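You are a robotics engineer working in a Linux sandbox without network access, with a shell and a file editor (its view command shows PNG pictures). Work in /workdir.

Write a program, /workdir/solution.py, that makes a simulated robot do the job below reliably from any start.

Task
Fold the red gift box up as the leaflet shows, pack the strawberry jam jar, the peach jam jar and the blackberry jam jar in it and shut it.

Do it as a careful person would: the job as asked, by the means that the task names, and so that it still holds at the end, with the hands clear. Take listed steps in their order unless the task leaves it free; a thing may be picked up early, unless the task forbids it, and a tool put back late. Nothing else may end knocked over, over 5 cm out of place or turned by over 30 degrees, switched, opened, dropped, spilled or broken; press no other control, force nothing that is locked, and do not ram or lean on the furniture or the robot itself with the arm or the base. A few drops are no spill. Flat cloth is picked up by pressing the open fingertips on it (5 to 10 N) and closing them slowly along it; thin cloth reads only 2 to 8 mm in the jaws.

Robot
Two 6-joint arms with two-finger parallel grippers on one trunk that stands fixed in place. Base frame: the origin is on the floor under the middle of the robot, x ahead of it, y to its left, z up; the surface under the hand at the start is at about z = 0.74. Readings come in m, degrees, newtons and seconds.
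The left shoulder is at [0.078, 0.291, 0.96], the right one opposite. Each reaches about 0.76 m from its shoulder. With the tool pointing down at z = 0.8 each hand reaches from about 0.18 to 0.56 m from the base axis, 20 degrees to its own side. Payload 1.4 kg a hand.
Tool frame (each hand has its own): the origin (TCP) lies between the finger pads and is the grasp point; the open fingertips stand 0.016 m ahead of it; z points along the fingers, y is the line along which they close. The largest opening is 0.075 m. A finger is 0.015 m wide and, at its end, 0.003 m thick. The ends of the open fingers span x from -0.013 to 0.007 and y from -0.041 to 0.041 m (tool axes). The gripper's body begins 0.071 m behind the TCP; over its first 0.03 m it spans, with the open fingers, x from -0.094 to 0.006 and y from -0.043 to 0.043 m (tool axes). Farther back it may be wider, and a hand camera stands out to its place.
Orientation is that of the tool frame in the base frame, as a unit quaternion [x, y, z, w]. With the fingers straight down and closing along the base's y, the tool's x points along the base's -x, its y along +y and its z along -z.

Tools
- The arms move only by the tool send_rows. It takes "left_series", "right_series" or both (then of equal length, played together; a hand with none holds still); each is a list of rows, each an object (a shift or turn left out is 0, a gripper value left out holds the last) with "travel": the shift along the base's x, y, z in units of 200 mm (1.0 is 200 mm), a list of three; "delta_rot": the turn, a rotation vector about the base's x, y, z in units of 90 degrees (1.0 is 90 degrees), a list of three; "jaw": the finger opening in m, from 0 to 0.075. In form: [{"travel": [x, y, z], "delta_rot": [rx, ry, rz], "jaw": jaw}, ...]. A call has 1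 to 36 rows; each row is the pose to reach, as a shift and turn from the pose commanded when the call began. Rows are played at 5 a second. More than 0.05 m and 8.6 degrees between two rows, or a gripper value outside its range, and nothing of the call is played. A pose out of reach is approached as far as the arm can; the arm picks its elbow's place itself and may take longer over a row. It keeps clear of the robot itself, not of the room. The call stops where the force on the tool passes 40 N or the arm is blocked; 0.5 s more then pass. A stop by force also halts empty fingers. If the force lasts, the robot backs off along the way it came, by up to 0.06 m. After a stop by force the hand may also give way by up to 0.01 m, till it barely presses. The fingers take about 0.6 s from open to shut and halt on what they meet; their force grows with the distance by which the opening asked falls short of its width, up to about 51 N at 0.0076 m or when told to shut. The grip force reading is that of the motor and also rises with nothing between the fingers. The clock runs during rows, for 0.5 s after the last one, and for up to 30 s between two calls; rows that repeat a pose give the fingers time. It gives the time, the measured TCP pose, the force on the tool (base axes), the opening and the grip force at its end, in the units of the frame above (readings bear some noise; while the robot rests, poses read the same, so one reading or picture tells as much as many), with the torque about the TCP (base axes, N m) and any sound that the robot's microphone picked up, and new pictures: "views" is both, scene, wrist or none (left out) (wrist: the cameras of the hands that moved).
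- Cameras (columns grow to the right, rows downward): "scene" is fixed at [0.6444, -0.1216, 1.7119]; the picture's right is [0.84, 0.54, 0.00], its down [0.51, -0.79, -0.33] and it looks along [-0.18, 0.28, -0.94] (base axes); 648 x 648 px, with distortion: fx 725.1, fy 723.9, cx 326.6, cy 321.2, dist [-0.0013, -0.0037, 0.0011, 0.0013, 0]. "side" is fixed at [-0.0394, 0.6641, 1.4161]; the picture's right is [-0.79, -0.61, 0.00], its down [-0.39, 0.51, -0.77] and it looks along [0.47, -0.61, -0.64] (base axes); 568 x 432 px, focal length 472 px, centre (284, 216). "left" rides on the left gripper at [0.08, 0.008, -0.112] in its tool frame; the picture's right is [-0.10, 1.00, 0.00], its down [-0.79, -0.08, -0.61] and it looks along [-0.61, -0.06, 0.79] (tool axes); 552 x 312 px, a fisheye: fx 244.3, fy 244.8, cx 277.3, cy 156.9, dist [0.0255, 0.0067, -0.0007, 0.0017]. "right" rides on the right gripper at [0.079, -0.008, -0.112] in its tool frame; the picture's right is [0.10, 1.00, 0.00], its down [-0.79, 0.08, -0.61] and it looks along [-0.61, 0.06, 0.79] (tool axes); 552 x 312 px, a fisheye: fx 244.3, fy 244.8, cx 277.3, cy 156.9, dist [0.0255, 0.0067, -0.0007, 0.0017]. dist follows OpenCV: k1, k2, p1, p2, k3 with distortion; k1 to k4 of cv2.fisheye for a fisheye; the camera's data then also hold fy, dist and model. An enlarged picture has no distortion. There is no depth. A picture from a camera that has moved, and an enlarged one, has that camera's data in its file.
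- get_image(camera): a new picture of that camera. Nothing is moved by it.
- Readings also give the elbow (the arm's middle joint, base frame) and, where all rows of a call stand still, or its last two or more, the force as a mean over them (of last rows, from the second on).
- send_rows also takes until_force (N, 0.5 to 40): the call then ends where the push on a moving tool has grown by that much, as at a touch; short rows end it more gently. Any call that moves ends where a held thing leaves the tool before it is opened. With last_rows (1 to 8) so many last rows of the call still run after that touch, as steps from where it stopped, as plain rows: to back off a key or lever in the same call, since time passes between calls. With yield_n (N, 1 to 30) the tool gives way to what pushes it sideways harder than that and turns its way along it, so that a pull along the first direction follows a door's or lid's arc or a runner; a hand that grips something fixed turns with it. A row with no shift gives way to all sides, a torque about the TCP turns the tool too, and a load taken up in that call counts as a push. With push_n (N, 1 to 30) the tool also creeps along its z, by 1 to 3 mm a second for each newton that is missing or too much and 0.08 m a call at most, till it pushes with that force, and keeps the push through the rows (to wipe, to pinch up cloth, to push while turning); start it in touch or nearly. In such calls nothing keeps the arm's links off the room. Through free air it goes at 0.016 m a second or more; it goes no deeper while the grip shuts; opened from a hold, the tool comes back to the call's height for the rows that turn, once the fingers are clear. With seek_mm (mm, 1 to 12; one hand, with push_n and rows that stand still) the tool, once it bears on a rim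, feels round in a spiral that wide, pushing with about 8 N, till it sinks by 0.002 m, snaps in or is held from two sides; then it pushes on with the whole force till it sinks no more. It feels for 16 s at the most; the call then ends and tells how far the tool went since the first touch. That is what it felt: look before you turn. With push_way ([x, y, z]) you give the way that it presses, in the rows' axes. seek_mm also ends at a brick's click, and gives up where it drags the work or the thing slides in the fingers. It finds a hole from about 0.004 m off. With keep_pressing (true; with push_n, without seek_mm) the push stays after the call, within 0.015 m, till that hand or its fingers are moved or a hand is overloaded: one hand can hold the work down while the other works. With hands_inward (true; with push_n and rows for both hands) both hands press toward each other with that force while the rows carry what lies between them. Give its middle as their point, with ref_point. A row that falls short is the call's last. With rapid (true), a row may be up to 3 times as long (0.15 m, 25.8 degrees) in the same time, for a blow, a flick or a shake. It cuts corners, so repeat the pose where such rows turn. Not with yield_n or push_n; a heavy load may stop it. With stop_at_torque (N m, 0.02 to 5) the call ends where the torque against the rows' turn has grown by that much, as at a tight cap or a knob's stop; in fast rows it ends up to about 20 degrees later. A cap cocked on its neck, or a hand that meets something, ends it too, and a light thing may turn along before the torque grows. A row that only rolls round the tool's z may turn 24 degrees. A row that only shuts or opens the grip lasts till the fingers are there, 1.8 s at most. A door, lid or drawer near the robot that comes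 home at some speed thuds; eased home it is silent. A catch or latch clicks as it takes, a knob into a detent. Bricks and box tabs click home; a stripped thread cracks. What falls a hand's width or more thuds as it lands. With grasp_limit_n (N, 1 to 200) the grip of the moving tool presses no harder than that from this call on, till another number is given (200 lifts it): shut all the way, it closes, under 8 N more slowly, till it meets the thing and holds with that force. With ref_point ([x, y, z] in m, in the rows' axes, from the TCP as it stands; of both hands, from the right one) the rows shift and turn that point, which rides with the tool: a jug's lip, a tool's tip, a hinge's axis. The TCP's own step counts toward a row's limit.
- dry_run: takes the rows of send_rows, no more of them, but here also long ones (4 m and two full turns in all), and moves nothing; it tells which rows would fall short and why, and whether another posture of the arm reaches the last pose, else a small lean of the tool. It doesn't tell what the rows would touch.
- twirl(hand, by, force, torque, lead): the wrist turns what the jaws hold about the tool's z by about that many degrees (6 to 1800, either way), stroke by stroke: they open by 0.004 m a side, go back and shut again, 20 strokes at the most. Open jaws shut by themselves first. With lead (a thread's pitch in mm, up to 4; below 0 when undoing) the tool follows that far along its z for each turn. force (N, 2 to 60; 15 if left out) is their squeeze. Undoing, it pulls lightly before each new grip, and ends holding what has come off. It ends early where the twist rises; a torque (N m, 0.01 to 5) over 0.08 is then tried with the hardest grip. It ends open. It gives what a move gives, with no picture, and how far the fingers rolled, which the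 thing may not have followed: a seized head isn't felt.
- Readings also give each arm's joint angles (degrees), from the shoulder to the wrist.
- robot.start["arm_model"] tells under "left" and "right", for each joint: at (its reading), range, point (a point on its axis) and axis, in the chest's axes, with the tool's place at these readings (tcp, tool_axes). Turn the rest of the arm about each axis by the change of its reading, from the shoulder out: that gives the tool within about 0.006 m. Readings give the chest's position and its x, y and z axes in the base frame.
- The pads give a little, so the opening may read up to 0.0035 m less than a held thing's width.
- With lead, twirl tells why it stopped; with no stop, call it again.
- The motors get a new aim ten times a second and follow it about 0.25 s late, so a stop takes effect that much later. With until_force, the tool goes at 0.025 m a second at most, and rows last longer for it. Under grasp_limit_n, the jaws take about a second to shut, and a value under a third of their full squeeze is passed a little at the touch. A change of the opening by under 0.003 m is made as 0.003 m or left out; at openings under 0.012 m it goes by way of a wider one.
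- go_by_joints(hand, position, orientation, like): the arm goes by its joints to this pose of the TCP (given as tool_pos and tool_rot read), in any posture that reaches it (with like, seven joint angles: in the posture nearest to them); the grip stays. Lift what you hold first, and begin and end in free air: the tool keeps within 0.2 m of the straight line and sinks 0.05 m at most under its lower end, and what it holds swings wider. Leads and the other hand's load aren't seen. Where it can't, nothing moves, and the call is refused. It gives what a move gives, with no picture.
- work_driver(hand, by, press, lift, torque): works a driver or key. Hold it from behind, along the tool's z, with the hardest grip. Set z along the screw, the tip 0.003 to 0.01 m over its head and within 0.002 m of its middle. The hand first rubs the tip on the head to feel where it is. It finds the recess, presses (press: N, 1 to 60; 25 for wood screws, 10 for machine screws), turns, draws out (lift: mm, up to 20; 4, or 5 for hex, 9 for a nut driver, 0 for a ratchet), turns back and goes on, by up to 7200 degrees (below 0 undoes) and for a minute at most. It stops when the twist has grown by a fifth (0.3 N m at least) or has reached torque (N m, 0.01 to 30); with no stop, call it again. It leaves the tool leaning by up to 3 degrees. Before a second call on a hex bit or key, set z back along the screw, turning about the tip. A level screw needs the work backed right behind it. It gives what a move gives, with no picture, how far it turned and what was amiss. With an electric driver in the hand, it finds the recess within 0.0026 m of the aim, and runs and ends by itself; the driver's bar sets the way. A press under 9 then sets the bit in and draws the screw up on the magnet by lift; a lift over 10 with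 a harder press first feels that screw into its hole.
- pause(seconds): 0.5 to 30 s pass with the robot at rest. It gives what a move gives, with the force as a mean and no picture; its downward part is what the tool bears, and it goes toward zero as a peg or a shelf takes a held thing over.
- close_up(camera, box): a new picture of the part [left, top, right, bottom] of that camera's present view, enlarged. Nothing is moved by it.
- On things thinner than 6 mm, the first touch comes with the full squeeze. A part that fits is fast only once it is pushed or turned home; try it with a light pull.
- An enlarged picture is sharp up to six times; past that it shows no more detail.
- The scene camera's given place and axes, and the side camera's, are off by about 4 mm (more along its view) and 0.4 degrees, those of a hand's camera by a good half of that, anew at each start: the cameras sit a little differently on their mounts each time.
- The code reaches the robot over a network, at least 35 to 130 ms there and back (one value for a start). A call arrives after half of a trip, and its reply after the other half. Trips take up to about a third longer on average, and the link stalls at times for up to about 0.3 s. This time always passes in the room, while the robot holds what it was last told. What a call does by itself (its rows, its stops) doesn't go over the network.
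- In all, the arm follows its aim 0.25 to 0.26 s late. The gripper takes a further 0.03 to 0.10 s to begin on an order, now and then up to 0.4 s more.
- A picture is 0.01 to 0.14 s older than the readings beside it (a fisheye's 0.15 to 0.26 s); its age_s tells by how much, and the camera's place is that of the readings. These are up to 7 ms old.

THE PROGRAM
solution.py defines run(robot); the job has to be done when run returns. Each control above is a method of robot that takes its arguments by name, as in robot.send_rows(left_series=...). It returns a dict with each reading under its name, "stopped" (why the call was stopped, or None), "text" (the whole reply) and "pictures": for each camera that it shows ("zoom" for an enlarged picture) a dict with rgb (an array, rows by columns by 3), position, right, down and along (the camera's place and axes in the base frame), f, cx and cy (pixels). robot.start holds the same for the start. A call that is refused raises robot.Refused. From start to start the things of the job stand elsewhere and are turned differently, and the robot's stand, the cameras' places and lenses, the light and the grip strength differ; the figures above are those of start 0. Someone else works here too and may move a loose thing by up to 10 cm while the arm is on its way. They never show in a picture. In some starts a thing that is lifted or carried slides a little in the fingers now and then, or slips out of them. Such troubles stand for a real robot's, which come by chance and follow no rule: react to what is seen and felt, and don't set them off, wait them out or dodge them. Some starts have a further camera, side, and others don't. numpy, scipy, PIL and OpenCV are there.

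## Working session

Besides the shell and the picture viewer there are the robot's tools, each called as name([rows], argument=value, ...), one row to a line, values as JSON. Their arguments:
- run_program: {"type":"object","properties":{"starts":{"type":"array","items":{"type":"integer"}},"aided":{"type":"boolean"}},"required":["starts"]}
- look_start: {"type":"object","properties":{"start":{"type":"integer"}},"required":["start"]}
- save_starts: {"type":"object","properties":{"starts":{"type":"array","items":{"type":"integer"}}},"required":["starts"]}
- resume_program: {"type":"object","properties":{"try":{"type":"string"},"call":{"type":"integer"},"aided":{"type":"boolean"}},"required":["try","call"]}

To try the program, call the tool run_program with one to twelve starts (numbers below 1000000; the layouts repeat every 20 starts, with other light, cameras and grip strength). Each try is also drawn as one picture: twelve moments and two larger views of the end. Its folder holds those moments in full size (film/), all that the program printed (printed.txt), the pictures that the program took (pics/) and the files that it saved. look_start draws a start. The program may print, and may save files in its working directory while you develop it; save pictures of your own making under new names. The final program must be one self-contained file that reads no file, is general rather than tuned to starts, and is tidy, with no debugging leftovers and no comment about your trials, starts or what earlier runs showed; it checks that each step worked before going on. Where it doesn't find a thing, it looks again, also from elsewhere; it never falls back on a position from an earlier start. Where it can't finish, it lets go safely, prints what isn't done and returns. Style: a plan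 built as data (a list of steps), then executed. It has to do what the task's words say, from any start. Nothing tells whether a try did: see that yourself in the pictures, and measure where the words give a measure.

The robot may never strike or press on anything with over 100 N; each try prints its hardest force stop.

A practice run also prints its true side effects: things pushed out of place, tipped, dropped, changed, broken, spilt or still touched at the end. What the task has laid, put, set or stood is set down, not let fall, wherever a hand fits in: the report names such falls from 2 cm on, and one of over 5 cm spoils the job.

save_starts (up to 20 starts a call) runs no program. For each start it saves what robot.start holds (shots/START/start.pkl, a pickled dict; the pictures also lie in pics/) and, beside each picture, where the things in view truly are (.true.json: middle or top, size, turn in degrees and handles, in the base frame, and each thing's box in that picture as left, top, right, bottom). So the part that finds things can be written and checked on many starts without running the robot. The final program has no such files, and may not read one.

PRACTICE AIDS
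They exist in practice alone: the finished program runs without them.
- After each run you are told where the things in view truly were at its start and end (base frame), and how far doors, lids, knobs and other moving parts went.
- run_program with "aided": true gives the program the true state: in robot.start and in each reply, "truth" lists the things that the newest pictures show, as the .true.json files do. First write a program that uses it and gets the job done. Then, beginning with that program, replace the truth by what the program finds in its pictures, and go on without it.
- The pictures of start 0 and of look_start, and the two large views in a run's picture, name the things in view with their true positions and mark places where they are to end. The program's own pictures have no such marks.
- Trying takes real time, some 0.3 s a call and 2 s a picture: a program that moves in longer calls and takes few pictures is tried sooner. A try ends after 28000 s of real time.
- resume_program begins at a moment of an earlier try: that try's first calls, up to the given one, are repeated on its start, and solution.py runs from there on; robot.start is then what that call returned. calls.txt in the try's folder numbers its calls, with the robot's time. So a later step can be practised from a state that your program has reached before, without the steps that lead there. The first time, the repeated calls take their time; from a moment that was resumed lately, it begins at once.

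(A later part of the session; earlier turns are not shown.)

run_program(starts=[10,7,16,17,0,11,2,13], aided=true)

```text
start 10: the program ran to its end; ended at 1110 s after 624 calls; force stops 0; side effects: none; picture: runs/084_start10/film.png
truly, at the start (base frame, m): red gift box middle [0.349, 0.135, 0.741], turned -94.0 degrees; strawberry jam jar middle [0.284, -0.252, 0.761], turned -77.0 degrees; red gift box inside top [0.353, 0.135, 0.743], turned -94.0 degrees; peach jam jar middle [0.357, -0.235, 0.761], turned -77.0 degrees; blackberry jam jar middle [0.43, -0.218, 0.761], turned -77.0 degrees; tasting jar tray middle [0.357, -0.235, 0.746], turned -77.0 degrees; red gift box front wall middle [0.274, 0.14, 0.741], turned to 0.0 degrees (shut 90.0, open 0.0); red gift box right front ear middle [0.268, 0.033, 0.741], turned to -0.0 degrees (shut 90.0, open 0.0); red gift box right outer wall middle [0.341, 0.015, 0.741], turned to -0.0 degrees (shut 90.0, open 0.0); red gift box right inner wall middle [0.336, -0.049, 0.741], turned to -0.0 degrees (shut 90.0, open 0.0); red gift box back wall middle [0.425, 0.13, 0.741], turned to -0.0 degrees (shut 90.0, open 0.0); red gift box right wall top middle [0.338, -0.017, 0.741], turned to -0.0 degrees (shut 90.0, open 0.0); red gift box right back ear middle [0.415, 0.022, 0.741], turned to 0.0 degrees (shut 90.0, open 0.0); red gift box left front ear middle [0.283, 0.247, 0.741], turned to -0.0 degrees (shut 90.0, open 0.0); red gift box left outer wall middle [0.358, 0.255, 0.741], turned to -0.0 degrees (shut 90.0, open 0.0); red gift box left back ear middle [0.43, 0.237, 0.741], turned to 0.0 degrees (shut 90.0, open 0.0)
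truly, at the end (base frame, m): red gift box middle [0.397, 0.117, 0.741], turned -90.0 degrees; strawberry jam jar middle [0.396, 0.075, 0.76], turned -38.0 degrees; red gift box inside top [0.401, 0.117, 0.743], turned -90.0 degrees; peach jam jar middle [0.392, 0.122, 0.76], turned -36.0 degrees; blackberry jam jar middle [0.395, 0.169, 0.76], turned -31.0 degrees; tasting jar tray middle [0.357, -0.235, 0.746], turned -77.0 degrees; red gift box left lid wing middle [0.446, 0.217, 0.844], turned to 0.0 degrees (shut 90.0, open 0.0); red gift box left wall top middle [0.397, 0.204, 0.8], turned to 78.8 degrees (shut 90.0, open 0.0); red gift box left front ear middle [0.37, 0.204, 0.769], turned to 89.4 degrees (shut 90.0, open 0.0); washing basket middle [0.6, -0.51, 0.79], turned -90.0 degrees; green t-shirt middle [0.603, -0.501, 0.776], its own corners (two of the hem, then the upper outer ends) [[0.524, -0.505, 0.745], [0.596, -0.497, 0.745], [0.652, -0.599, 0.745], [0.548, -0.424, 0.745]], the middle of its top edge [0.687, -0.524, 0.749], 20% lying open; red gift box left outer wall middle [0.397, 0.208, 0.771], turned to 89.6 degrees (shut 90.0, open 0.0); red gift box left inner wall middle [0.397, 0.201, 0.773], turned to 100.4 degrees (shut 90.0, open 0.0); red gift box left back ear middle [0.424, 0.204, 0.769], turned to 89.4 degrees (shut 90.0, open 0.0)
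truly, parts that move: red gift box front wall turns from 90 (shut) to 0 (open) degrees: 0 at the start, 0 to 149.8 on the way, 89.7 at the end; red gift box right front ear turns from 90 (shut) to 0 (open) degrees: -0 at the start, -28.8 to 172 on the way, 89.4 at the end; red gift box right outer wall turns from 90 (shut) to 0 (open) degrees: -0 at the start, -0.2 to 90.5 on the way, 89.6 at the end; red gift box right inner wall turns from 90 (shut) to 0 (open) degrees: -0 at the start, -0 to 119 on the way, 97 at the end; red gift box back wall turns from 90 (shut) to 0 (open) degrees: -0 at the start, -0.1 to 138.7 on the way, 89.1 at the end; red gift box right wall top turns from 90 (shut) to 0 (open) degrees: -0 at the start, -3.6 to 99.1 on the way, 82.2 at the end; red gift box right back ear turns from 90 (shut) to 0 (open) degrees: 0 at the start, -5 to 163 on the way, 89.4 at the end; red gift box left front ear turns from 90 (shut) to 0 (open) degrees: -0 at the start, -28.8 to 172 on the way, 89.4 at the end
Could not roll the left side wall in and lock it: the tab did not click.
Could not stand the blackberry jam jar in the box: the blackberry jam jar is not in sight.
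Could not take the blackberry jam jar: the blackberry jam jar is not in sight.
Could not take the blackberry jam jar: the blackberry jam jar is not in sight.
Could not take the blackberry jam jar: the blackberry jam jar is not in sight.
Could not take the blackberry jam jar: the blackberry jam jar is not in sight.
Not done: take the blackberry jam jar.

start 7: the program ran to its end; ended at 1386 s after 790 calls; force stops 0; side effects: none; picture: runs/084_start7/film.png
truly, at the start (base frame, m): red gift box middle [0.313, 0.168, 0.741], turned -142.0 degrees; strawberry jam jar middle [0.318, -0.261, 0.761], turned -91.0 degrees; red gift box inside top [0.315, 0.165, 0.743], turned -142.0 degrees; peach jam jar middle [0.393, -0.263, 0.761], turned -91.0 degrees; blackberry jam jar middle [0.468, -0.264, 0.761], turned -91.0 degrees; tasting jar tray middle [0.393, -0.263, 0.746], turned -91.0 degrees; red gift box right back ear middle [0.273, 0.044, 0.741], turned to 0.0 degrees (shut 90.0, open 0.0); red gift box right outer wall middle [0.218, 0.095, 0.741], turned to -0.0 degrees (shut 90.0, open 0.0); red gift box right wall top middle [0.192, 0.075, 0.741], turned to -0.0 degrees (shut 90.0, open 0.0); red gift box right lid wing middle [0.325, -0.011, 0.741], turned to 0.0 degrees (shut 90.0, open 0.0); red gift box right inner wall middle [0.168, 0.056, 0.741], turned to -0.0 degrees (shut 90.0, open 0.0); red gift box back wall middle [0.359, 0.108, 0.741], turned to -0.0 degrees (shut 90.0, open 0.0); red gift box right front ear middle [0.183, 0.161, 0.741], turned to -0.0 degrees (shut 90.0, open 0.0); red gift box lid middle [0.404, 0.05, 0.741], turned to -0.0 degrees (shut 90.0, open 0.0); red gift box front wall middle [0.267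, 0.227, 0.741], turned to 0.0 degrees (shut 90.0, open 0.0); red gift box tuck flap middle [0.447, -0.006, 0.741], turned to -0.0 degrees (shut 90.0, open 0.0)
truly, at the end (base frame, m): red gift box middle [0.398, 0.112, 0.741], turned -87.0 degrees; strawberry jam jar middle [0.395, 0.071, 0.76], turned -60.0 degrees; red gift box inside top [0.402, 0.112, 0.743], turned -87.0 degrees; peach jam jar middle [0.422, 0.0, 0.76], turned -175.0 degrees; blackberry jam jar middle [0.468, -0.264, 0.761], turned -91.0 degrees; tasting jar tray middle [0.393, -0.263, 0.746], turned -91.0 degrees; red gift box left lid wing middle [0.442, 0.215, 0.844], turned to -0.3 degrees (shut 90.0, open 0.0); washing basket middle [0.6, -0.51, 0.79], turned -90.0 degrees; green t-shirt middle [0.603, -0.501, 0.776], its own corners (two of the hem, then the upper outer ends) [[0.524, -0.505, 0.745], [0.596, -0.497, 0.745], [0.652, -0.599, 0.745], [0.548, -0.424, 0.745]], the middle of its top edge [0.687, -0.524, 0.749], 20% lying open; red gift box left wall top middle [0.393, 0.2, 0.8], turned to 76.6 degrees (shut 90.0, open 0.0); red gift box left front ear middle [0.366, 0.198, 0.769], turned to 89.4 degrees (shut 90.0, open 0.0); red gift box left outer wall middle [0.393, 0.203, 0.771], turned to 89.7 degrees (shut 90.0, open 0.0); red gift box left inner wall middle [0.393, 0.196, 0.773], turned to 102.5 degrees (shut 90.0, open 0.0); red gift box left back ear middle [0.42, 0.201, 0.769], turned to 89.4 degrees (shut 90.0, open 0.0)
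truly, parts that move: red gift box right back ear turns from 90 (shut) to 0 (open) degrees: 0 at the start, -5.2 to 165.1 on the way, 89.4 at the end; red gift box right outer wall turns from 90 (shut) to 0 (open) degrees: -0 at the start, -0.2 to 90.6 on the way, 89.6 at the end; red gift box right wall top turns from 90 (shut) to 0 (open) degrees: -0 at the start, -1.7 to 99.1 on the way, 81 at the end; red gift box right lid wing turns from 90 (shut) to 0 (open) degrees: 0 at the start, -3.5 to 1.5 on the way, -0.5 at the end; red gift box right inner wall turns from 90 (shut) to 0 (open) degrees: -0 at the start, -0 to 118.3 on the way, 98.2 at the end; red gift box back wall turns from 90 (shut) to 0 (open) degrees: -0 at the start, -0.1 to 138.9 on the way, 89.2 at the end; red gift box right front ear turns from 90 (shut) to 0 (open) degrees: -0 at the start, -27.3 to 172 on the way, 89.4 at the end; red gift box lid turns from 90 (shut) to 0 (open) degrees: -0 at the start, -5.5 to 24.7 on the way, -1.7 at the end
Could not roll the left side wall in and lock it: the tab did not click.
Could not roll the right side wall in and lock it: the box is not as it was left.
Could not roll the right side wall in and lock it: the tab did not click.
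Could not stand the peach jam jar in the box: the box is not as it was left.
Could not take the strawberry jam jar: no free way for the right arm.
Could not take the strawberry jam jar: no free way for the right arm.
Could not take the peach jam jar: the peach jam jar is not in sight.
Could not take the peach jam jar: the peach jam jar is not in sight.
Could not take the peach jam jar: the peach jam jar is not in sight.
Could not take the peach jam jar: the peach jam jar is not in sight.
Not done: take the peach jam jar.

start 16: the program ran to its end; ended at 676 s after 401 calls; force stops 0; side effects: none; picture: runs/084_start16/film.png
truly, at the start (base frame, m): red gift box middle [0.472, 0.194, 0.741], turned -76.0 degrees; strawberry jam jar middle [0.463, -0.161, 0.761], turned -98.0 degrees; red gift box inside top [0.476, 0.195, 0.743], turned -76.0 degrees; peach jam jar middle [0.538, -0.172, 0.761], turned -98.0 degrees; blackberry jam jar middle [0.612, -0.182, 0.761], turned -98.0 degrees; red gift box front wall middle [0.399, 0.176, 0.741], turned to 0.0 degrees (shut 90.0, open 0.0); red gift box left front ear middle [0.375, 0.28, 0.741], turned to -0.0 degrees (shut 90.0, open 0.0); red gift box right front ear middle [0.426, 0.072, 0.741], turned to -0.0 degrees (shut 90.0, open 0.0); red gift box left outer wall middle [0.444, 0.31, 0.741], turned to -0.0 degrees (shut 90.0, open 0.0); red gift box right outer wall middle [0.501, 0.077, 0.741], turned to -0.0 degrees (shut 90.0, open 0.0); red gift box left wall top middle [0.436, 0.342, 0.741], turned to -0.0 degrees (shut 90.0, open 0.0); red gift box back wall middle [0.546, 0.212, 0.741], turned to -0.0 degrees (shut 90.0, open 0.0); red gift box right wall top middle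 [0.509, 0.046, 0.741], turned to -0.0 degrees (shut 90.0, open 0.0); red gift box left inner wall middle [0.428, 0.372, 0.741], turned to -0.0 degrees (shut 90.0, open 0.0); red gift box left back ear middle [0.518, 0.316, 0.741], turned to 0.0 degrees (shut 90.0, open 0.0); red gift box right inner wall middle [0.516, 0.015, 0.741], turned to -0.0 degrees (shut 90.0, open 0.0)
truly, at the end (base frame, m): red gift box middle [0.393, 0.206, 0.741], turned -91.0 degrees; strawberry jam jar middle [0.463, -0.161, 0.761], turned -98.0 degrees; red gift box inside top [0.397, 0.206, 0.743], turned -91.0 degrees; peach jam jar middle [0.538, -0.172, 0.761], turned -98.0 degrees; blackberry jam jar middle [0.612, -0.182, 0.761], turned -98.0 degrees; red gift box left inner wall middle [0.396, 0.387, 0.754], turned to 25.8 degrees (shut 90.0, open 0.0); red gift box left front ear middle [0.341, 0.314, 0.768], turned to -10.2 degrees (shut 90.0, open 0.0); red gift box left wall top middle [0.395, 0.358, 0.742], turned to -0.1 degrees (shut 90.0, open 0.0); red gift box left outer wall middle [0.395, 0.326, 0.742], turned to 0.3 degrees (shut 90.0, open 0.0); red gift box left lid wing middle [0.495, 0.305, 0.829], turned to 0.1 degrees (shut 90.0, open 0.0); red gift box left back ear middle [0.456, 0.312, 0.764], turned to -1.0 degrees (shut 90.0, open 0.0); red gift box front wall middle [0.343, 0.206, 0.77], turned to 82.6 degrees (shut 90.0, open 0.0); red gift box tuck flap middle [0.52, 0.204, 0.893], turned to 21.2 degrees (shut 90.0, open 0.0); red gift box lid middle [0.493, 0.204, 0.829], turned to 2.3 degrees (shut 90.0, open 0.0)
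truly, parts that move: red gift box front wall turns from 90 (shut) to 0 (open) degrees: 0 at the start, 0 to 148.2 on the way, 82.6 at the end; red gift box left front ear turns from 90 (shut) to 0 (open) degrees: -0 at the start, -25.4 to -0 on the way, -10.2 at the end; red gift box right front ear turns from 90 (shut) to 0 (open) degrees: -0 at the start, -25.4 to 172 on the way, 91.3 at the end; red gift box left outer wall turns from 90 (shut) to 0 (open) degrees: -0 at the start, -1 to 0.6 on the way, 0.3 at the end; red gift box right outer wall turns from 90 (shut) to 0 (open) degrees: -0 at the start, -0.2 to 1.9 on the way, 0 at the end; red gift box left wall top turns from 90 (shut) to 0 (open) degrees: -0 at the start, -0.2 to 1.2 on the way, -0.1 at the end; red gift box back wall turns from 90 (shut) to 0 (open) degrees: -0 at the start, -0.1 to 138.7 on the way, 57.4 at the end; red gift box right wall top turns from 90 (shut) to 0 (open) degrees: -0 at the start, -0.9 to 10.2 on the way, 0.3 at the end
Could not move the box to where the hands can work on it: the box did not get to where it is wanted.
Could not lift the front wall off the table: out of the left arm's reach.
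Could not crease the right side flap: the right fingers shut to 0.0 mm.
Could not crease the right side flap: the right fingers shut to 0.0 mm.
Could not crease the right side flap: the right fingers shut to 0.0 mm.
Could not crease the right side flap: the right fingers shut to 0.0 mm.
Could not crease the right side flap: the right fingers shut to 0.0 mm.
Not done: crease the right side flap.

start 17: the program ran to its end; ended at 1243 s after 707 calls; force stops 0; side effects: none; picture: runs/084_start17/film.png
truly, at the start (base frame, m): red gift box middle [0.286, 0.102, 0.741], turned -108.0 degrees; strawberry jam jar middle [0.226, -0.198, 0.761], turned -96.0 degrees; red gift box inside top [0.29, 0.101, 0.743], turned -108.0 degrees; peach jam jar middle [0.3, -0.206, 0.761], turned -96.0 degrees; blackberry jam jar middle [0.375, -0.215, 0.761], turned -96.0 degrees; red gift box right outer wall middle [0.249, -0.012, 0.741], turned to -0.0 degrees (shut 90.0, open 0.0); red gift box right front ear middle [0.183, 0.022, 0.741], turned to -0.0 degrees (shut 90.0, open 0.0); red gift box front wall middle [0.214, 0.125, 0.741], turned to 0.0 degrees (shut 90.0, open 0.0); red gift box right back ear middle [0.324, -0.023, 0.741], turned to 0.0 degrees (shut 90.0, open 0.0); red gift box right wall top middle [0.24, -0.043, 0.741], turned to -0.0 degrees (shut 90.0, open 0.0); red gift box back wall middle [0.358, 0.079, 0.741], turned to -0.0 degrees (shut 90.0, open 0.0); tasting jar tray middle [0.3, -0.206, 0.746], turned -96.0 degrees; red gift box right inner wall middle [0.23, -0.073, 0.741], turned to -0.0 degrees (shut 90.0, open 0.0); red gift box right lid wing middle [0.398, -0.039, 0.741], turned to 0.0 degrees (shut 90.0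, open 0.0); red gift box lid middle [0.428, 0.057, 0.741], turned to -0.0 degrees (shut 90.0, open 0.0); red gift box left outer wall middle [0.322, 0.217, 0.741], turned to -0.0 degrees (shut 90.0, open 0.0)
truly, at the end (base frame, m): red gift box middle [0.394, 0.105, 0.741], turned -84.0 degrees; strawberry jam jar middle [0.226, -0.198, 0.761], turned -96.0 degrees; red gift box inside top [0.398, 0.106, 0.743], turned -84.0 degrees; peach jam jar middle [0.3, -0.206, 0.761], turned -96.0 degrees; blackberry jam jar middle [0.375, -0.215, 0.761], turned -96.0 degrees; green t-shirt middle [0.553, -0.501, 0.776], its own corners (two of the hem, then the upper outer ends) [[0.474, -0.505, 0.745], [0.546, -0.497, 0.745], [0.602, -0.599, 0.745], [0.498, -0.424, 0.745]], the middle of its top edge [0.637, -0.524, 0.749], 20% lying open; washing basket middle [0.55, -0.51, 0.79], turned -90.0 degrees; tasting jar tray middle [0.3, -0.206, 0.746], turned -96.0 degrees; red gift box left lid wing middle [0.432, 0.211, 0.844], turned to -0.3 degrees (shut 90.0, open 0.0); red gift box left wall top middle [0.385, 0.193, 0.8], turned to 77.9 degrees (shut 90.0, open 0.0); red gift box left front ear middle [0.358, 0.19, 0.769], turned to 89.4 degrees (shut 90.0, open 0.0); red gift box left outer wall middle [0.384, 0.196, 0.771], turned to 89.6 degrees (shut 90.0, open 0.0); red gift box left inner wall middle [0.385, 0.189, 0.773], turned to 101.3 degrees (shut 90.0, open 0.0); red gift box left back ear middle [0.411, 0.195, 0.769], turned to 89.4 degrees (shut 90.0, open 0.0)
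truly, parts that move: red gift box right outer wall turns from 90 (shut) to 0 (open) degrees: -0 at the start, -0.2 to 90.5 on the way, 89.5 at the end; red gift box right front ear turns from 90 (shut) to 0 (open) degrees: -0 at the start, -29.2 to 172 on the way, 89.4 at the end; red gift box front wall turns from 90 (shut) to 0 (open) degrees: 0 at the start, -0.1 to 149.9 on the way, 89.8 at the end; red gift box right back ear turns from 90 (shut) to 0 (open) degrees: 0 at the start, -5.2 to 161.3 on the way, 89.4 at the end; red gift box right wall top turns from 90 (shut) to 0 (open) degrees: -0 at the start, -2.2 to 99.1 on the way, 82.7 at the end; red gift box back wall turns from 90 (shut) to 0 (open) degrees: -0 at the start, -0.1 to 138.7 on the way, 89.3 at the end; red gift box right inner wall turns from 90 (shut) to 0 (open) degrees: -0 at the start, -0 to 111 on the way, 96.5 at the end; red gift box right lid wing turns from 90 (shut) to 0 (open) degrees: 0 at the start, -0.9 to 0.6 on the way, -0.2 at the end
Could not roll the left side wall in and lock it: the tab did not click.
Could not take the strawberry jam jar: right hand out of reach, approached as far as the arm can.
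Could not take the strawberry jam jar: right hand out of reach, approached as far as the arm can.
Could not take the strawberry jam jar: right hand out of reach, approached as far as the arm can.
Could not take the strawberry jam jar: right hand out of reach, approached as far as the arm can.
Could not take the strawberry jam jar: right hand out of reach, approached as far as the arm can.
Not done: take the strawberry jam jar.

start 0: the program ran to its end; ended at 939 s after 533 calls; force stops 0; side effects: none; picture: runs/084_start0/film.png
truly, at the start (base frame, m): red gift box middle [0.411, 0.134, 0.741], turned -24.0 degrees; strawberry jam jar middle [0.351, -0.158, 0.761], turned -77.0 degrees; red gift box inside top [0.413, 0.138, 0.743], turned -24.0 degrees; peach jam jar middle [0.424, -0.141, 0.761], turned -77.0 degrees; blackberry jam jar middle [0.497, -0.125, 0.761], turned -77.0 degrees; red gift box left outer wall middle [0.301, 0.183, 0.741], turned to -0.0 degrees (shut 90.0, open 0.0); red gift box left front ear middle [0.283, 0.111, 0.741], turned to -0.0 degrees (shut 90.0, open 0.0); red gift box left wall top middle [0.272, 0.197, 0.741], turned to -0.0 degrees (shut 90.0, open 0.0); red gift box left inner wall middle [0.243, 0.21, 0.741], turned to -0.0 degrees (shut 90.0, open 0.0); tasting jar tray middle [0.424, -0.141, 0.746], turned -77.0 degrees; red gift box left back ear middle [0.343, 0.246, 0.741], turned to 0.0 degrees (shut 90.0, open 0.0); red gift box front wall middle [0.38, 0.066, 0.741], turned to 0.0 degrees (shut 90.0, open 0.0); red gift box back wall middle [0.442, 0.203, 0.741], turned to -0.0 degrees (shut 90.0, open 0.0); red gift box left lid wing middle [0.381, 0.311, 0.741], turned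 to 0.0 degrees (shut 90.0, open 0.0); red gift box lid middle [0.472, 0.271, 0.741], turned to -0.0 degrees (shut 90.0, open 0.0); red gift box right front ear middle [0.479, 0.023, 0.741], turned to -0.0 degrees (shut 90.0, open 0.0)
truly, at the end (base frame, m): red gift box middle [0.336, 0.247, 0.741], turned -122.0 degrees; strawberry jam jar middle [0.351, -0.158, 0.761], turned -77.0 degrees; red gift box inside top [0.339, 0.245, 0.743], turned -122.0 degrees; peach jam jar middle [0.424, -0.141, 0.761], turned -77.0 degrees; blackberry jam jar middle [0.497, -0.125, 0.761], turned -77.0 degrees; red gift box left inner wall middle [0.388, 0.333, 0.802], turned to 70.1 degrees (shut 90.0, open 0.0); red gift box left wall top middle [0.402, 0.356, 0.79], turned to 41.2 degrees (shut 90.0, open 0.0); red gift box left front ear middle [0.356, 0.338, 0.771], turned to 88.6 degrees (shut 90.0, open 0.0); red gift box left outer wall middle [0.393, 0.341, 0.764], turned to 50.7 degrees (shut 90.0, open 0.0); red gift box front wall middle [0.293, 0.274, 0.77], turned to 83.0 degrees (shut 90.0, open 0.0); red gift box left lid wing middle [0.45, 0.295, 0.841], turned to 0.1 degrees (shut 90.0, open 0.0); red gift box left back ear middle [0.412, 0.304, 0.774], turned to 87.2 degrees (shut 90.0, open 0.0); red gift box tuck flap middle [0.404, 0.205, 0.91], turned to 16.2 degrees (shut 90.0, open 0.0); red gift box lid middle [0.398, 0.209, 0.841], turned to 4.3 degrees (shut 90.0, open 0.0); red gift box right front ear middle [0.265, 0.189, 0.771], turned to 92.0 degrees (shut 90.0, open 0.0); red gift box back wall middle [0.382, 0.219, 0.769], turned to 73.4 degrees (shut 90.0, open 0.0)
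truly, parts that move: red gift box left outer wall turns from 90 (shut) to 0 (open) degrees: -0 at the start, -0.2 to 90.5 on the way, 50.7 at the end; red gift box left front ear turns from 90 (shut) to 0 (open) degrees: -0 at the start, -29.1 to 172 on the way, 88.6 at the end; red gift box left wall top turns from 90 (shut) to 0 (open) degrees: -0 at the start, -2.3 to 78 on the way, 41.2 at the end; red gift box left inner wall turns from 90 (shut) to 0 (open) degrees: -0 at the start, -0 to 118.7 on the way, 70.1 at the end; red gift box left back ear turns from 90 (shut) to 0 (open) degrees: 0 at the start, -1.2 to 168.3 on the way, 87.2 at the end; red gift box front wall turns from 90 (shut) to 0 (open) degrees: 0 at the start, -0.1 to 149.9 on the way, 83 at the end; red gift box back wall turns from 90 (shut) to 0 (open) degrees: -0 at the start, -0.2 to 138.9 on the way, 73.4 at the end; red gift box left lid wing turns from 90 (shut) to 0 (open) degrees: 0 at the start, 0 to 0.2 on the way, 0.1 at the end
Could not roll the left side wall in and lock it: the tab did not click.
Could not roll the left side wall in and lock it: the box is not as it was left.
Could not roll the left side wall in and lock it: the tab did not click.
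Could not roll the left side wall in and lock it: the box is not as it was left.
Could not move the box to where the hands can work on it: out of the left arm's reach.
Could not move the box to where the hands can work on it: out of the left arm's reach.
Could not move the box to where the hands can work on it: out of the left arm's reach.
Could not move the box to where the hands can work on it: out of the left arm's reach.
Not done: move the box to where the hands can work on it.

start 11: the program ran to its end; ended at 1208 s after 679 calls; force stops 0; side effects: none; picture: runs/084_start11/film.png
truly, at the start (base frame, m): red gift box middle [0.285, 0.156, 0.741], turned -94.0 degrees; strawberry jam jar middle [0.234, -0.225, 0.761], turned -99.0 degrees; red gift box inside top [0.289, 0.156, 0.743], turned -94.0 degrees; peach jam jar middle [0.308, -0.237, 0.761], turned -99.0 degrees; blackberry jam jar middle [0.382, -0.249, 0.761], turned -99.0 degrees; red gift box right outer wall middle [0.276, 0.036, 0.741], turned to -0.0 degrees (shut 90.0, open 0.0); red gift box right wall top middle [0.273, 0.004, 0.741], turned to -0.0 degrees (shut 90.0, open 0.0); red gift box right front ear middle [0.203, 0.054, 0.741], turned to -0.0 degrees (shut 90.0, open 0.0); tasting jar tray middle [0.308, -0.237, 0.746], turned -99.0 degrees; red gift box right back ear middle [0.35, 0.043, 0.741], turned to 0.0 degrees (shut 90.0, open 0.0); red gift box right inner wall middle [0.271, -0.027, 0.741], turned to -0.0 degrees (shut 90.0, open 0.0); red gift box front wall middle [0.21, 0.162, 0.741], turned to 0.0 degrees (shut 90.0, open 0.0); red gift box back wall middle [0.36, 0.15, 0.741], turned to -0.0 degrees (shut 90.0, open 0.0); red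 gift box right lid wing middle [0.426, 0.045, 0.741], turned to 0.0 degrees (shut 90.0, open 0.0); red gift box lid middle [0.434, 0.145, 0.741], turned to -0.0 degrees (shut 90.0, open 0.0); red gift box left front ear middle [0.219, 0.269, 0.741], turned to -0.0 degrees (shut 90.0, open 0.0)
truly, at the end (base frame, m): red gift box middle [0.259, 0.117, 0.788], turned -96.0 degrees; strawberry jam jar middle [0.272, 0.062, 0.764], turned -96.0 degrees; red gift box inside top [0.26, 0.117, 0.784], turned -96.0 degrees; peach jam jar middle [0.278, 0.117, 0.764], turned -96.0 degrees; blackberry jam jar middle [0.382, -0.249, 0.761], turned -99.0 degrees; red gift box left front ear middle [0.295, 0.201, 0.815], turned to 89.4 degrees (shut 90.0, open 0.0); washing basket middle [0.55, -0.51, 0.79], turned -90.0 degrees; green t-shirt middle [0.553, -0.501, 0.776], its own corners (two of the hem, then the upper outer ends) [[0.474, -0.505, 0.745], [0.546, -0.497, 0.745], [0.602, -0.599, 0.745], [0.498, -0.424, 0.745]], the middle of its top edge [0.637, -0.524, 0.749], 20% lying open; tasting jar tray middle [0.308, -0.237, 0.746], turned -99.0 degrees; red gift box left outer wall middle [0.297, 0.205, 0.788], turned to 89.6 degrees (shut 90.0, open 0.0); red gift box left inner wall middle [0.298, 0.197, 0.788], turned to 98.2 degrees (shut 90.0, open 0.0); red gift box left wall top middle [0.326, 0.198, 0.788], turned to 81.0 degrees (shut 90.0, open 0.0); red gift box left back ear middle [0.295, 0.201, 0.762], turned to 89.4 degrees (shut 90.0, open 0.0); red gift box left lid wing middle [0.37, 0.206, 0.751], turned to 0.1 degrees (shut 90.0, open 0.0)
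truly, parts that move: red gift box right outer wall turns from 90 (shut) to 0 (open) degrees: -0 at the start, -0.2 to 90.6 on the way, 89.6 at the end; red gift box right wall top turns from 90 (shut) to 0 (open) degrees: -0 at the start, -3.6 to 98.8 on the way, 79.6 at the end; red gift box right front ear turns from 90 (shut) to 0 (open) degrees: -0 at the start, -29 to 172 on the way, 89.4 at the end; red gift box right back ear turns from 90 (shut) to 0 (open) degrees: 0 at the start, -5 to 168.8 on the way, 89.4 at the end; red gift box right inner wall turns from 90 (shut) to 0 (open) degrees: -0 at the start, -0 to 117.7 on the way, 99.5 at the end; red gift box front wall turns from 90 (shut) to 0 (open) degrees: 0 at the start, 0 to 149.8 on the way, 89.9 at the end; red gift box back wall turns from 90 (shut) to 0 (open) degrees: -0 at the start, -0.1 to 138.6 on the way, 89.9 at the end; red gift box right lid wing turns from 90 (shut) to 0 (open) degrees: 0 at the start, -1.5 to 0.6 on the way, -1.2 at the end
Could not roll the right side wall in and lock it: the tab did not click.
Could not take the peach jam jar: no free way for the right arm.
Could not take the peach jam jar: the right fingers shut to 24.0 mm.
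Could not take the peach jam jar: the peach jam jar is not in sight.
Could not take the peach jam jar: the peach jam jar is not in sight.
Not done: take the peach jam jar.

start 2: the program ran to its end; ended at 969 s after 553 calls; force stops 0; side effects: none; picture: runs/084_start2/film.png
truly, at the start (base frame, m): red gift box middle [0.44, 0.172, 0.741], turned -67.0 degrees; strawberry jam jar middle [0.418, -0.182, 0.761], turned -86.0 degrees; red gift box inside top [0.444, 0.174, 0.743], turned -67.0 degrees; peach jam jar middle [0.493, -0.178, 0.761], turned -86.0 degrees; blackberry jam jar middle [0.568, -0.173, 0.761], turned -86.0 degrees; red gift box front wall middle [0.371, 0.143, 0.741], turned to 0.0 degrees (shut 90.0, open 0.0); red gift box left front ear middle [0.33, 0.243, 0.741], turned to -0.0 degrees (shut 90.0, open 0.0); red gift box right front ear middle [0.414, 0.045, 0.741], turned to -0.0 degrees (shut 90.0, open 0.0); red gift box left outer wall middle [0.393, 0.283, 0.741], turned to -0.0 degrees (shut 90.0, open 0.0); red gift box right outer wall middle [0.487, 0.062, 0.741], turned to -0.0 degrees (shut 90.0, open 0.0); red gift box left wall top middle [0.381, 0.313, 0.741], turned to -0.0 degrees (shut 90.0, open 0.0); red gift box right wall top middle [0.5, 0.032, 0.741], turned to -0.0 degrees (shut 90.0, open 0.0); red gift box back wall middle [0.51, 0.202, 0.741], turned to -0.0 degrees (shut 90.0, open 0.0); red gift box left inner wall middle [0.368, 0.342, 0.741], turned to -0.0 degrees (shut 90.0, open 0.0); red gift box left back ear middle [0.466, 0.3, 0.741], turned to 0.0 degrees (shut 90.0, open 0.0); red gift box right inner wall middle [0.512, 0.003, 0.741], turned to -0.0 degrees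 (shut 90.0, open 0.0)
truly, at the end (base frame, m): red gift box middle [0.403, 0.118, 0.741], turned -88.0 degrees; strawberry jam jar middle [0.405, 0.076, 0.76], turned -39.0 degrees; red gift box inside top [0.407, 0.118, 0.743], turned -88.0 degrees; peach jam jar middle [0.403, 0.129, 0.76], turned -35.0 degrees; blackberry jam jar middle [0.401, 0.173, 0.76], turned -38.0 degrees; red gift box left lid wing middle [0.45, 0.22, 0.844], turned to -0.1 degrees (shut 90.0, open 0.0); red gift box left wall top middle [0.401, 0.206, 0.8], turned to 75.4 degrees (shut 90.0, open 0.0); red gift box left front ear middle [0.374, 0.205, 0.769], turned to 89.4 degrees (shut 90.0, open 0.0); red gift box left outer wall middle [0.401, 0.209, 0.771], turned to 89.7 degrees (shut 90.0, open 0.0); red gift box left inner wall middle [0.401, 0.202, 0.773], turned to 103.7 degrees (shut 90.0, open 0.0); red gift box left back ear middle [0.427, 0.206, 0.769], turned to 89.4 degrees (shut 90.0, open 0.0)
truly, parts that move: red gift box front wall turns from 90 (shut) to 0 (open) degrees: 0 at the start, 0 to 150.1 on the way, 89.4 at the end; red gift box left front ear turns from 90 (shut) to 0 (open) degrees: -0 at the start, -29.5 to 172 on the way, 89.4 at the end; red gift box right front ear turns from 90 (shut) to 0 (open) degrees: -0 at the start, -29.5 to 172 on the way, 89.4 at the end; red gift box left outer wall turns from 90 (shut) to 0 (open) degrees: -0 at the start, -0.5 to 90.5 on the way, 89.7 at the end; red gift box right outer wall turns from 90 (shut) to 0 (open) degrees: -0 at the start, -0.2 to 90.6 on the way, 89.6 at the end; red gift box left wall top turns from 90 (shut) to 0 (open) degrees: -0 at the start, -1.4 to 95.6 on the way, 75.4 at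 the end; red gift box right wall top turns from 90 (shut) to 0 (open) degrees: -0 at the start, -2.1 to 98.9 on the way, 81.1 at the end; red gift box back wall turns from 90 (shut) to 0 (open) degrees: -0 at the start, -0.1 to 138.8 on the way, 89 at the end
Could not stand the blackberry jam jar in the box: the blackberry jam jar is not in sight.
Could not take the blackberry jam jar: the blackberry jam jar is not in sight.
Could not take the blackberry jam jar: the blackberry jam jar is not in sight.
Could not take the blackberry jam jar: the blackberry jam jar is not in sight.
Could not take the blackberry jam jar: the blackberry jam jar is not in sight.
Not done: take the blackberry jam jar.

start 13: the program ran to its end; ended at 1133 s after 703 calls; force stops 0; side effects: none; picture: runs/084_start13/film.png
truly, at the start (base frame, m): red gift box middle [0.398, 0.353, 0.741], turned -70.0 degrees; strawberry jam jar middle [0.361, -0.075, 0.761], turned -91.0 degrees; red gift box inside top [0.402, 0.354, 0.743], turned -70.0 degrees; peach jam jar middle [0.436, -0.077, 0.761], turned -91.0 degrees; blackberry jam jar middle [0.511, -0.078, 0.761], turned -91.0 degrees; red gift box front wall middle [0.327, 0.328, 0.741], turned to 0.0 degrees (shut 90.0, open 0.0); red gift box right front ear middle [0.364, 0.227, 0.741], turned to -0.0 degrees (shut 90.0, open 0.0); red gift box left front ear middle [0.292, 0.43, 0.741], turned to -0.0 degrees (shut 90.0, open 0.0); red gift box right outer wall middle [0.438, 0.24, 0.741], turned to -0.0 degrees (shut 90.0, open 0.0); red gift box right wall top middle [0.449, 0.21, 0.741], turned to -0.0 degrees (shut 90.0, open 0.0); red gift box left outer wall middle [0.358, 0.466, 0.741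], turned to -0.0 degrees (shut 90.0, open 0.0); red gift box back wall middle [0.469, 0.379, 0.741], turned to -0.0 degrees (shut 90.0, open 0.0); red gift box right inner wall middle [0.459, 0.18, 0.741], turned to -0.0 degrees (shut 90.0, open 0.0); washing basket middle [0.65, -0.36, 0.79], turned -90.0 degrees; red gift box right back ear middle [0.504, 0.277, 0.741], turned to 0.0 degrees (shut 90.0, open 0.0); green t-shirt middle [0.653, -0.351, 0.776], its own corners (two of the hem, then the upper outer ends) [[0.574, -0.355, 0.745], [0.646, -0.347, 0.745], [0.702, -0.45, 0.745], [0.598, -0.274, 0.745]], the middle of its top edge [0.737, -0.374, 0.749], 20% lying open
truly, at the end (base frame, m): red gift box middle [0.387, 0.186, 0.741], turned -91.0 degrees; strawberry jam jar middle [0.361, -0.075, 0.761], turned -91.0 degrees; red gift box inside top [0.391, 0.186, 0.743], turned -91.0 degrees; peach jam jar middle [0.436, -0.077, 0.761], turned -91.0 degrees; blackberry jam jar middle [0.511, -0.078, 0.761], turned -91.0 degrees; red gift box left wall top middle [0.388, 0.313, 0.79], turned to 47.8 degrees (shut 90.0, open 0.0); red gift box left inner wall middle [0.388, 0.285, 0.8], turned to 67.5 degrees (shut 90.0, open 0.0); red gift box left front ear middle [0.358, 0.274, 0.771], turned to 89.3 degrees (shut 90.0, open 0.0); red gift box left outer wall middle [0.388, 0.296, 0.764], turned to 51.4 degrees (shut 90.0, open 0.0); red gift box left lid wing middle [0.465, 0.286, 0.839], turned to -0.1 degrees (shut 90.0, open 0.0); red gift box left back ear middle [0.426, 0.275, 0.774], turned to 84.5 degrees (shut 90.0, open 0.0); red gift box front wall middle [0.337, 0.187, 0.77], turned to 83.0 degrees (shut 90.0, open 0.0); red gift box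 tuck flap middle [0.47, 0.185, 0.908], turned to 19.2 degrees (shut 90.0, open 0.0)
truly, parts that move: red gift box front wall turns from 90 (shut) to 0 (open) degrees: 0 at the start, 0 to 149.9 on the way, 83 at the end; red gift box right front ear turns from 90 (shut) to 0 (open) degrees: -0 at the start, -29.4 to 172 on the way, 91.6 at the end; red gift box left front ear turns from 90 (shut) to 0 (open) degrees: -0 at the start, -29.4 to 172 on the way, 89.3 at the end; red gift box right outer wall turns from 90 (shut) to 0 (open) degrees: -0 at the start, -0.2 to 65 on the way, 19.1 at the end; red gift box right wall top turns from 90 (shut) to 0 (open) degrees: -0 at the start, -2.1 to 98.2 on the way, 50.4 at the end; red gift box left outer wall turns from 90 (shut) to 0 (open) degrees: -0 at the start, -0.2 to 90.5 on the way, 51.4 at the end; red gift box back wall turns from 90 (shut) to 0 (open) degrees: -0 at the start, -0.1 to 138.7 on the way, 67.8 at the end; red gift box right inner wall turns from 90 (shut) to 0 (open) degrees: -0 at the start, -0 to 55.4 on the way, 17.5 at the end
Could not roll the left side wall in and lock it: the tab did not click.
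Could not roll the left side wall in and lock it: the tab did not click.
Could not roll the right side wall in and lock it: the box is not in sight.
Could not roll the right side wall in and lock it: the box is not in sight.
Could not roll the right side wall in and lock it: the box is not in sight.
Could not roll the right side wall in and lock it: the box is not in sight.
Could not roll the right side wall in and lock it: the box is not in sight.
Not done: roll the right side wall in and lock it.
```

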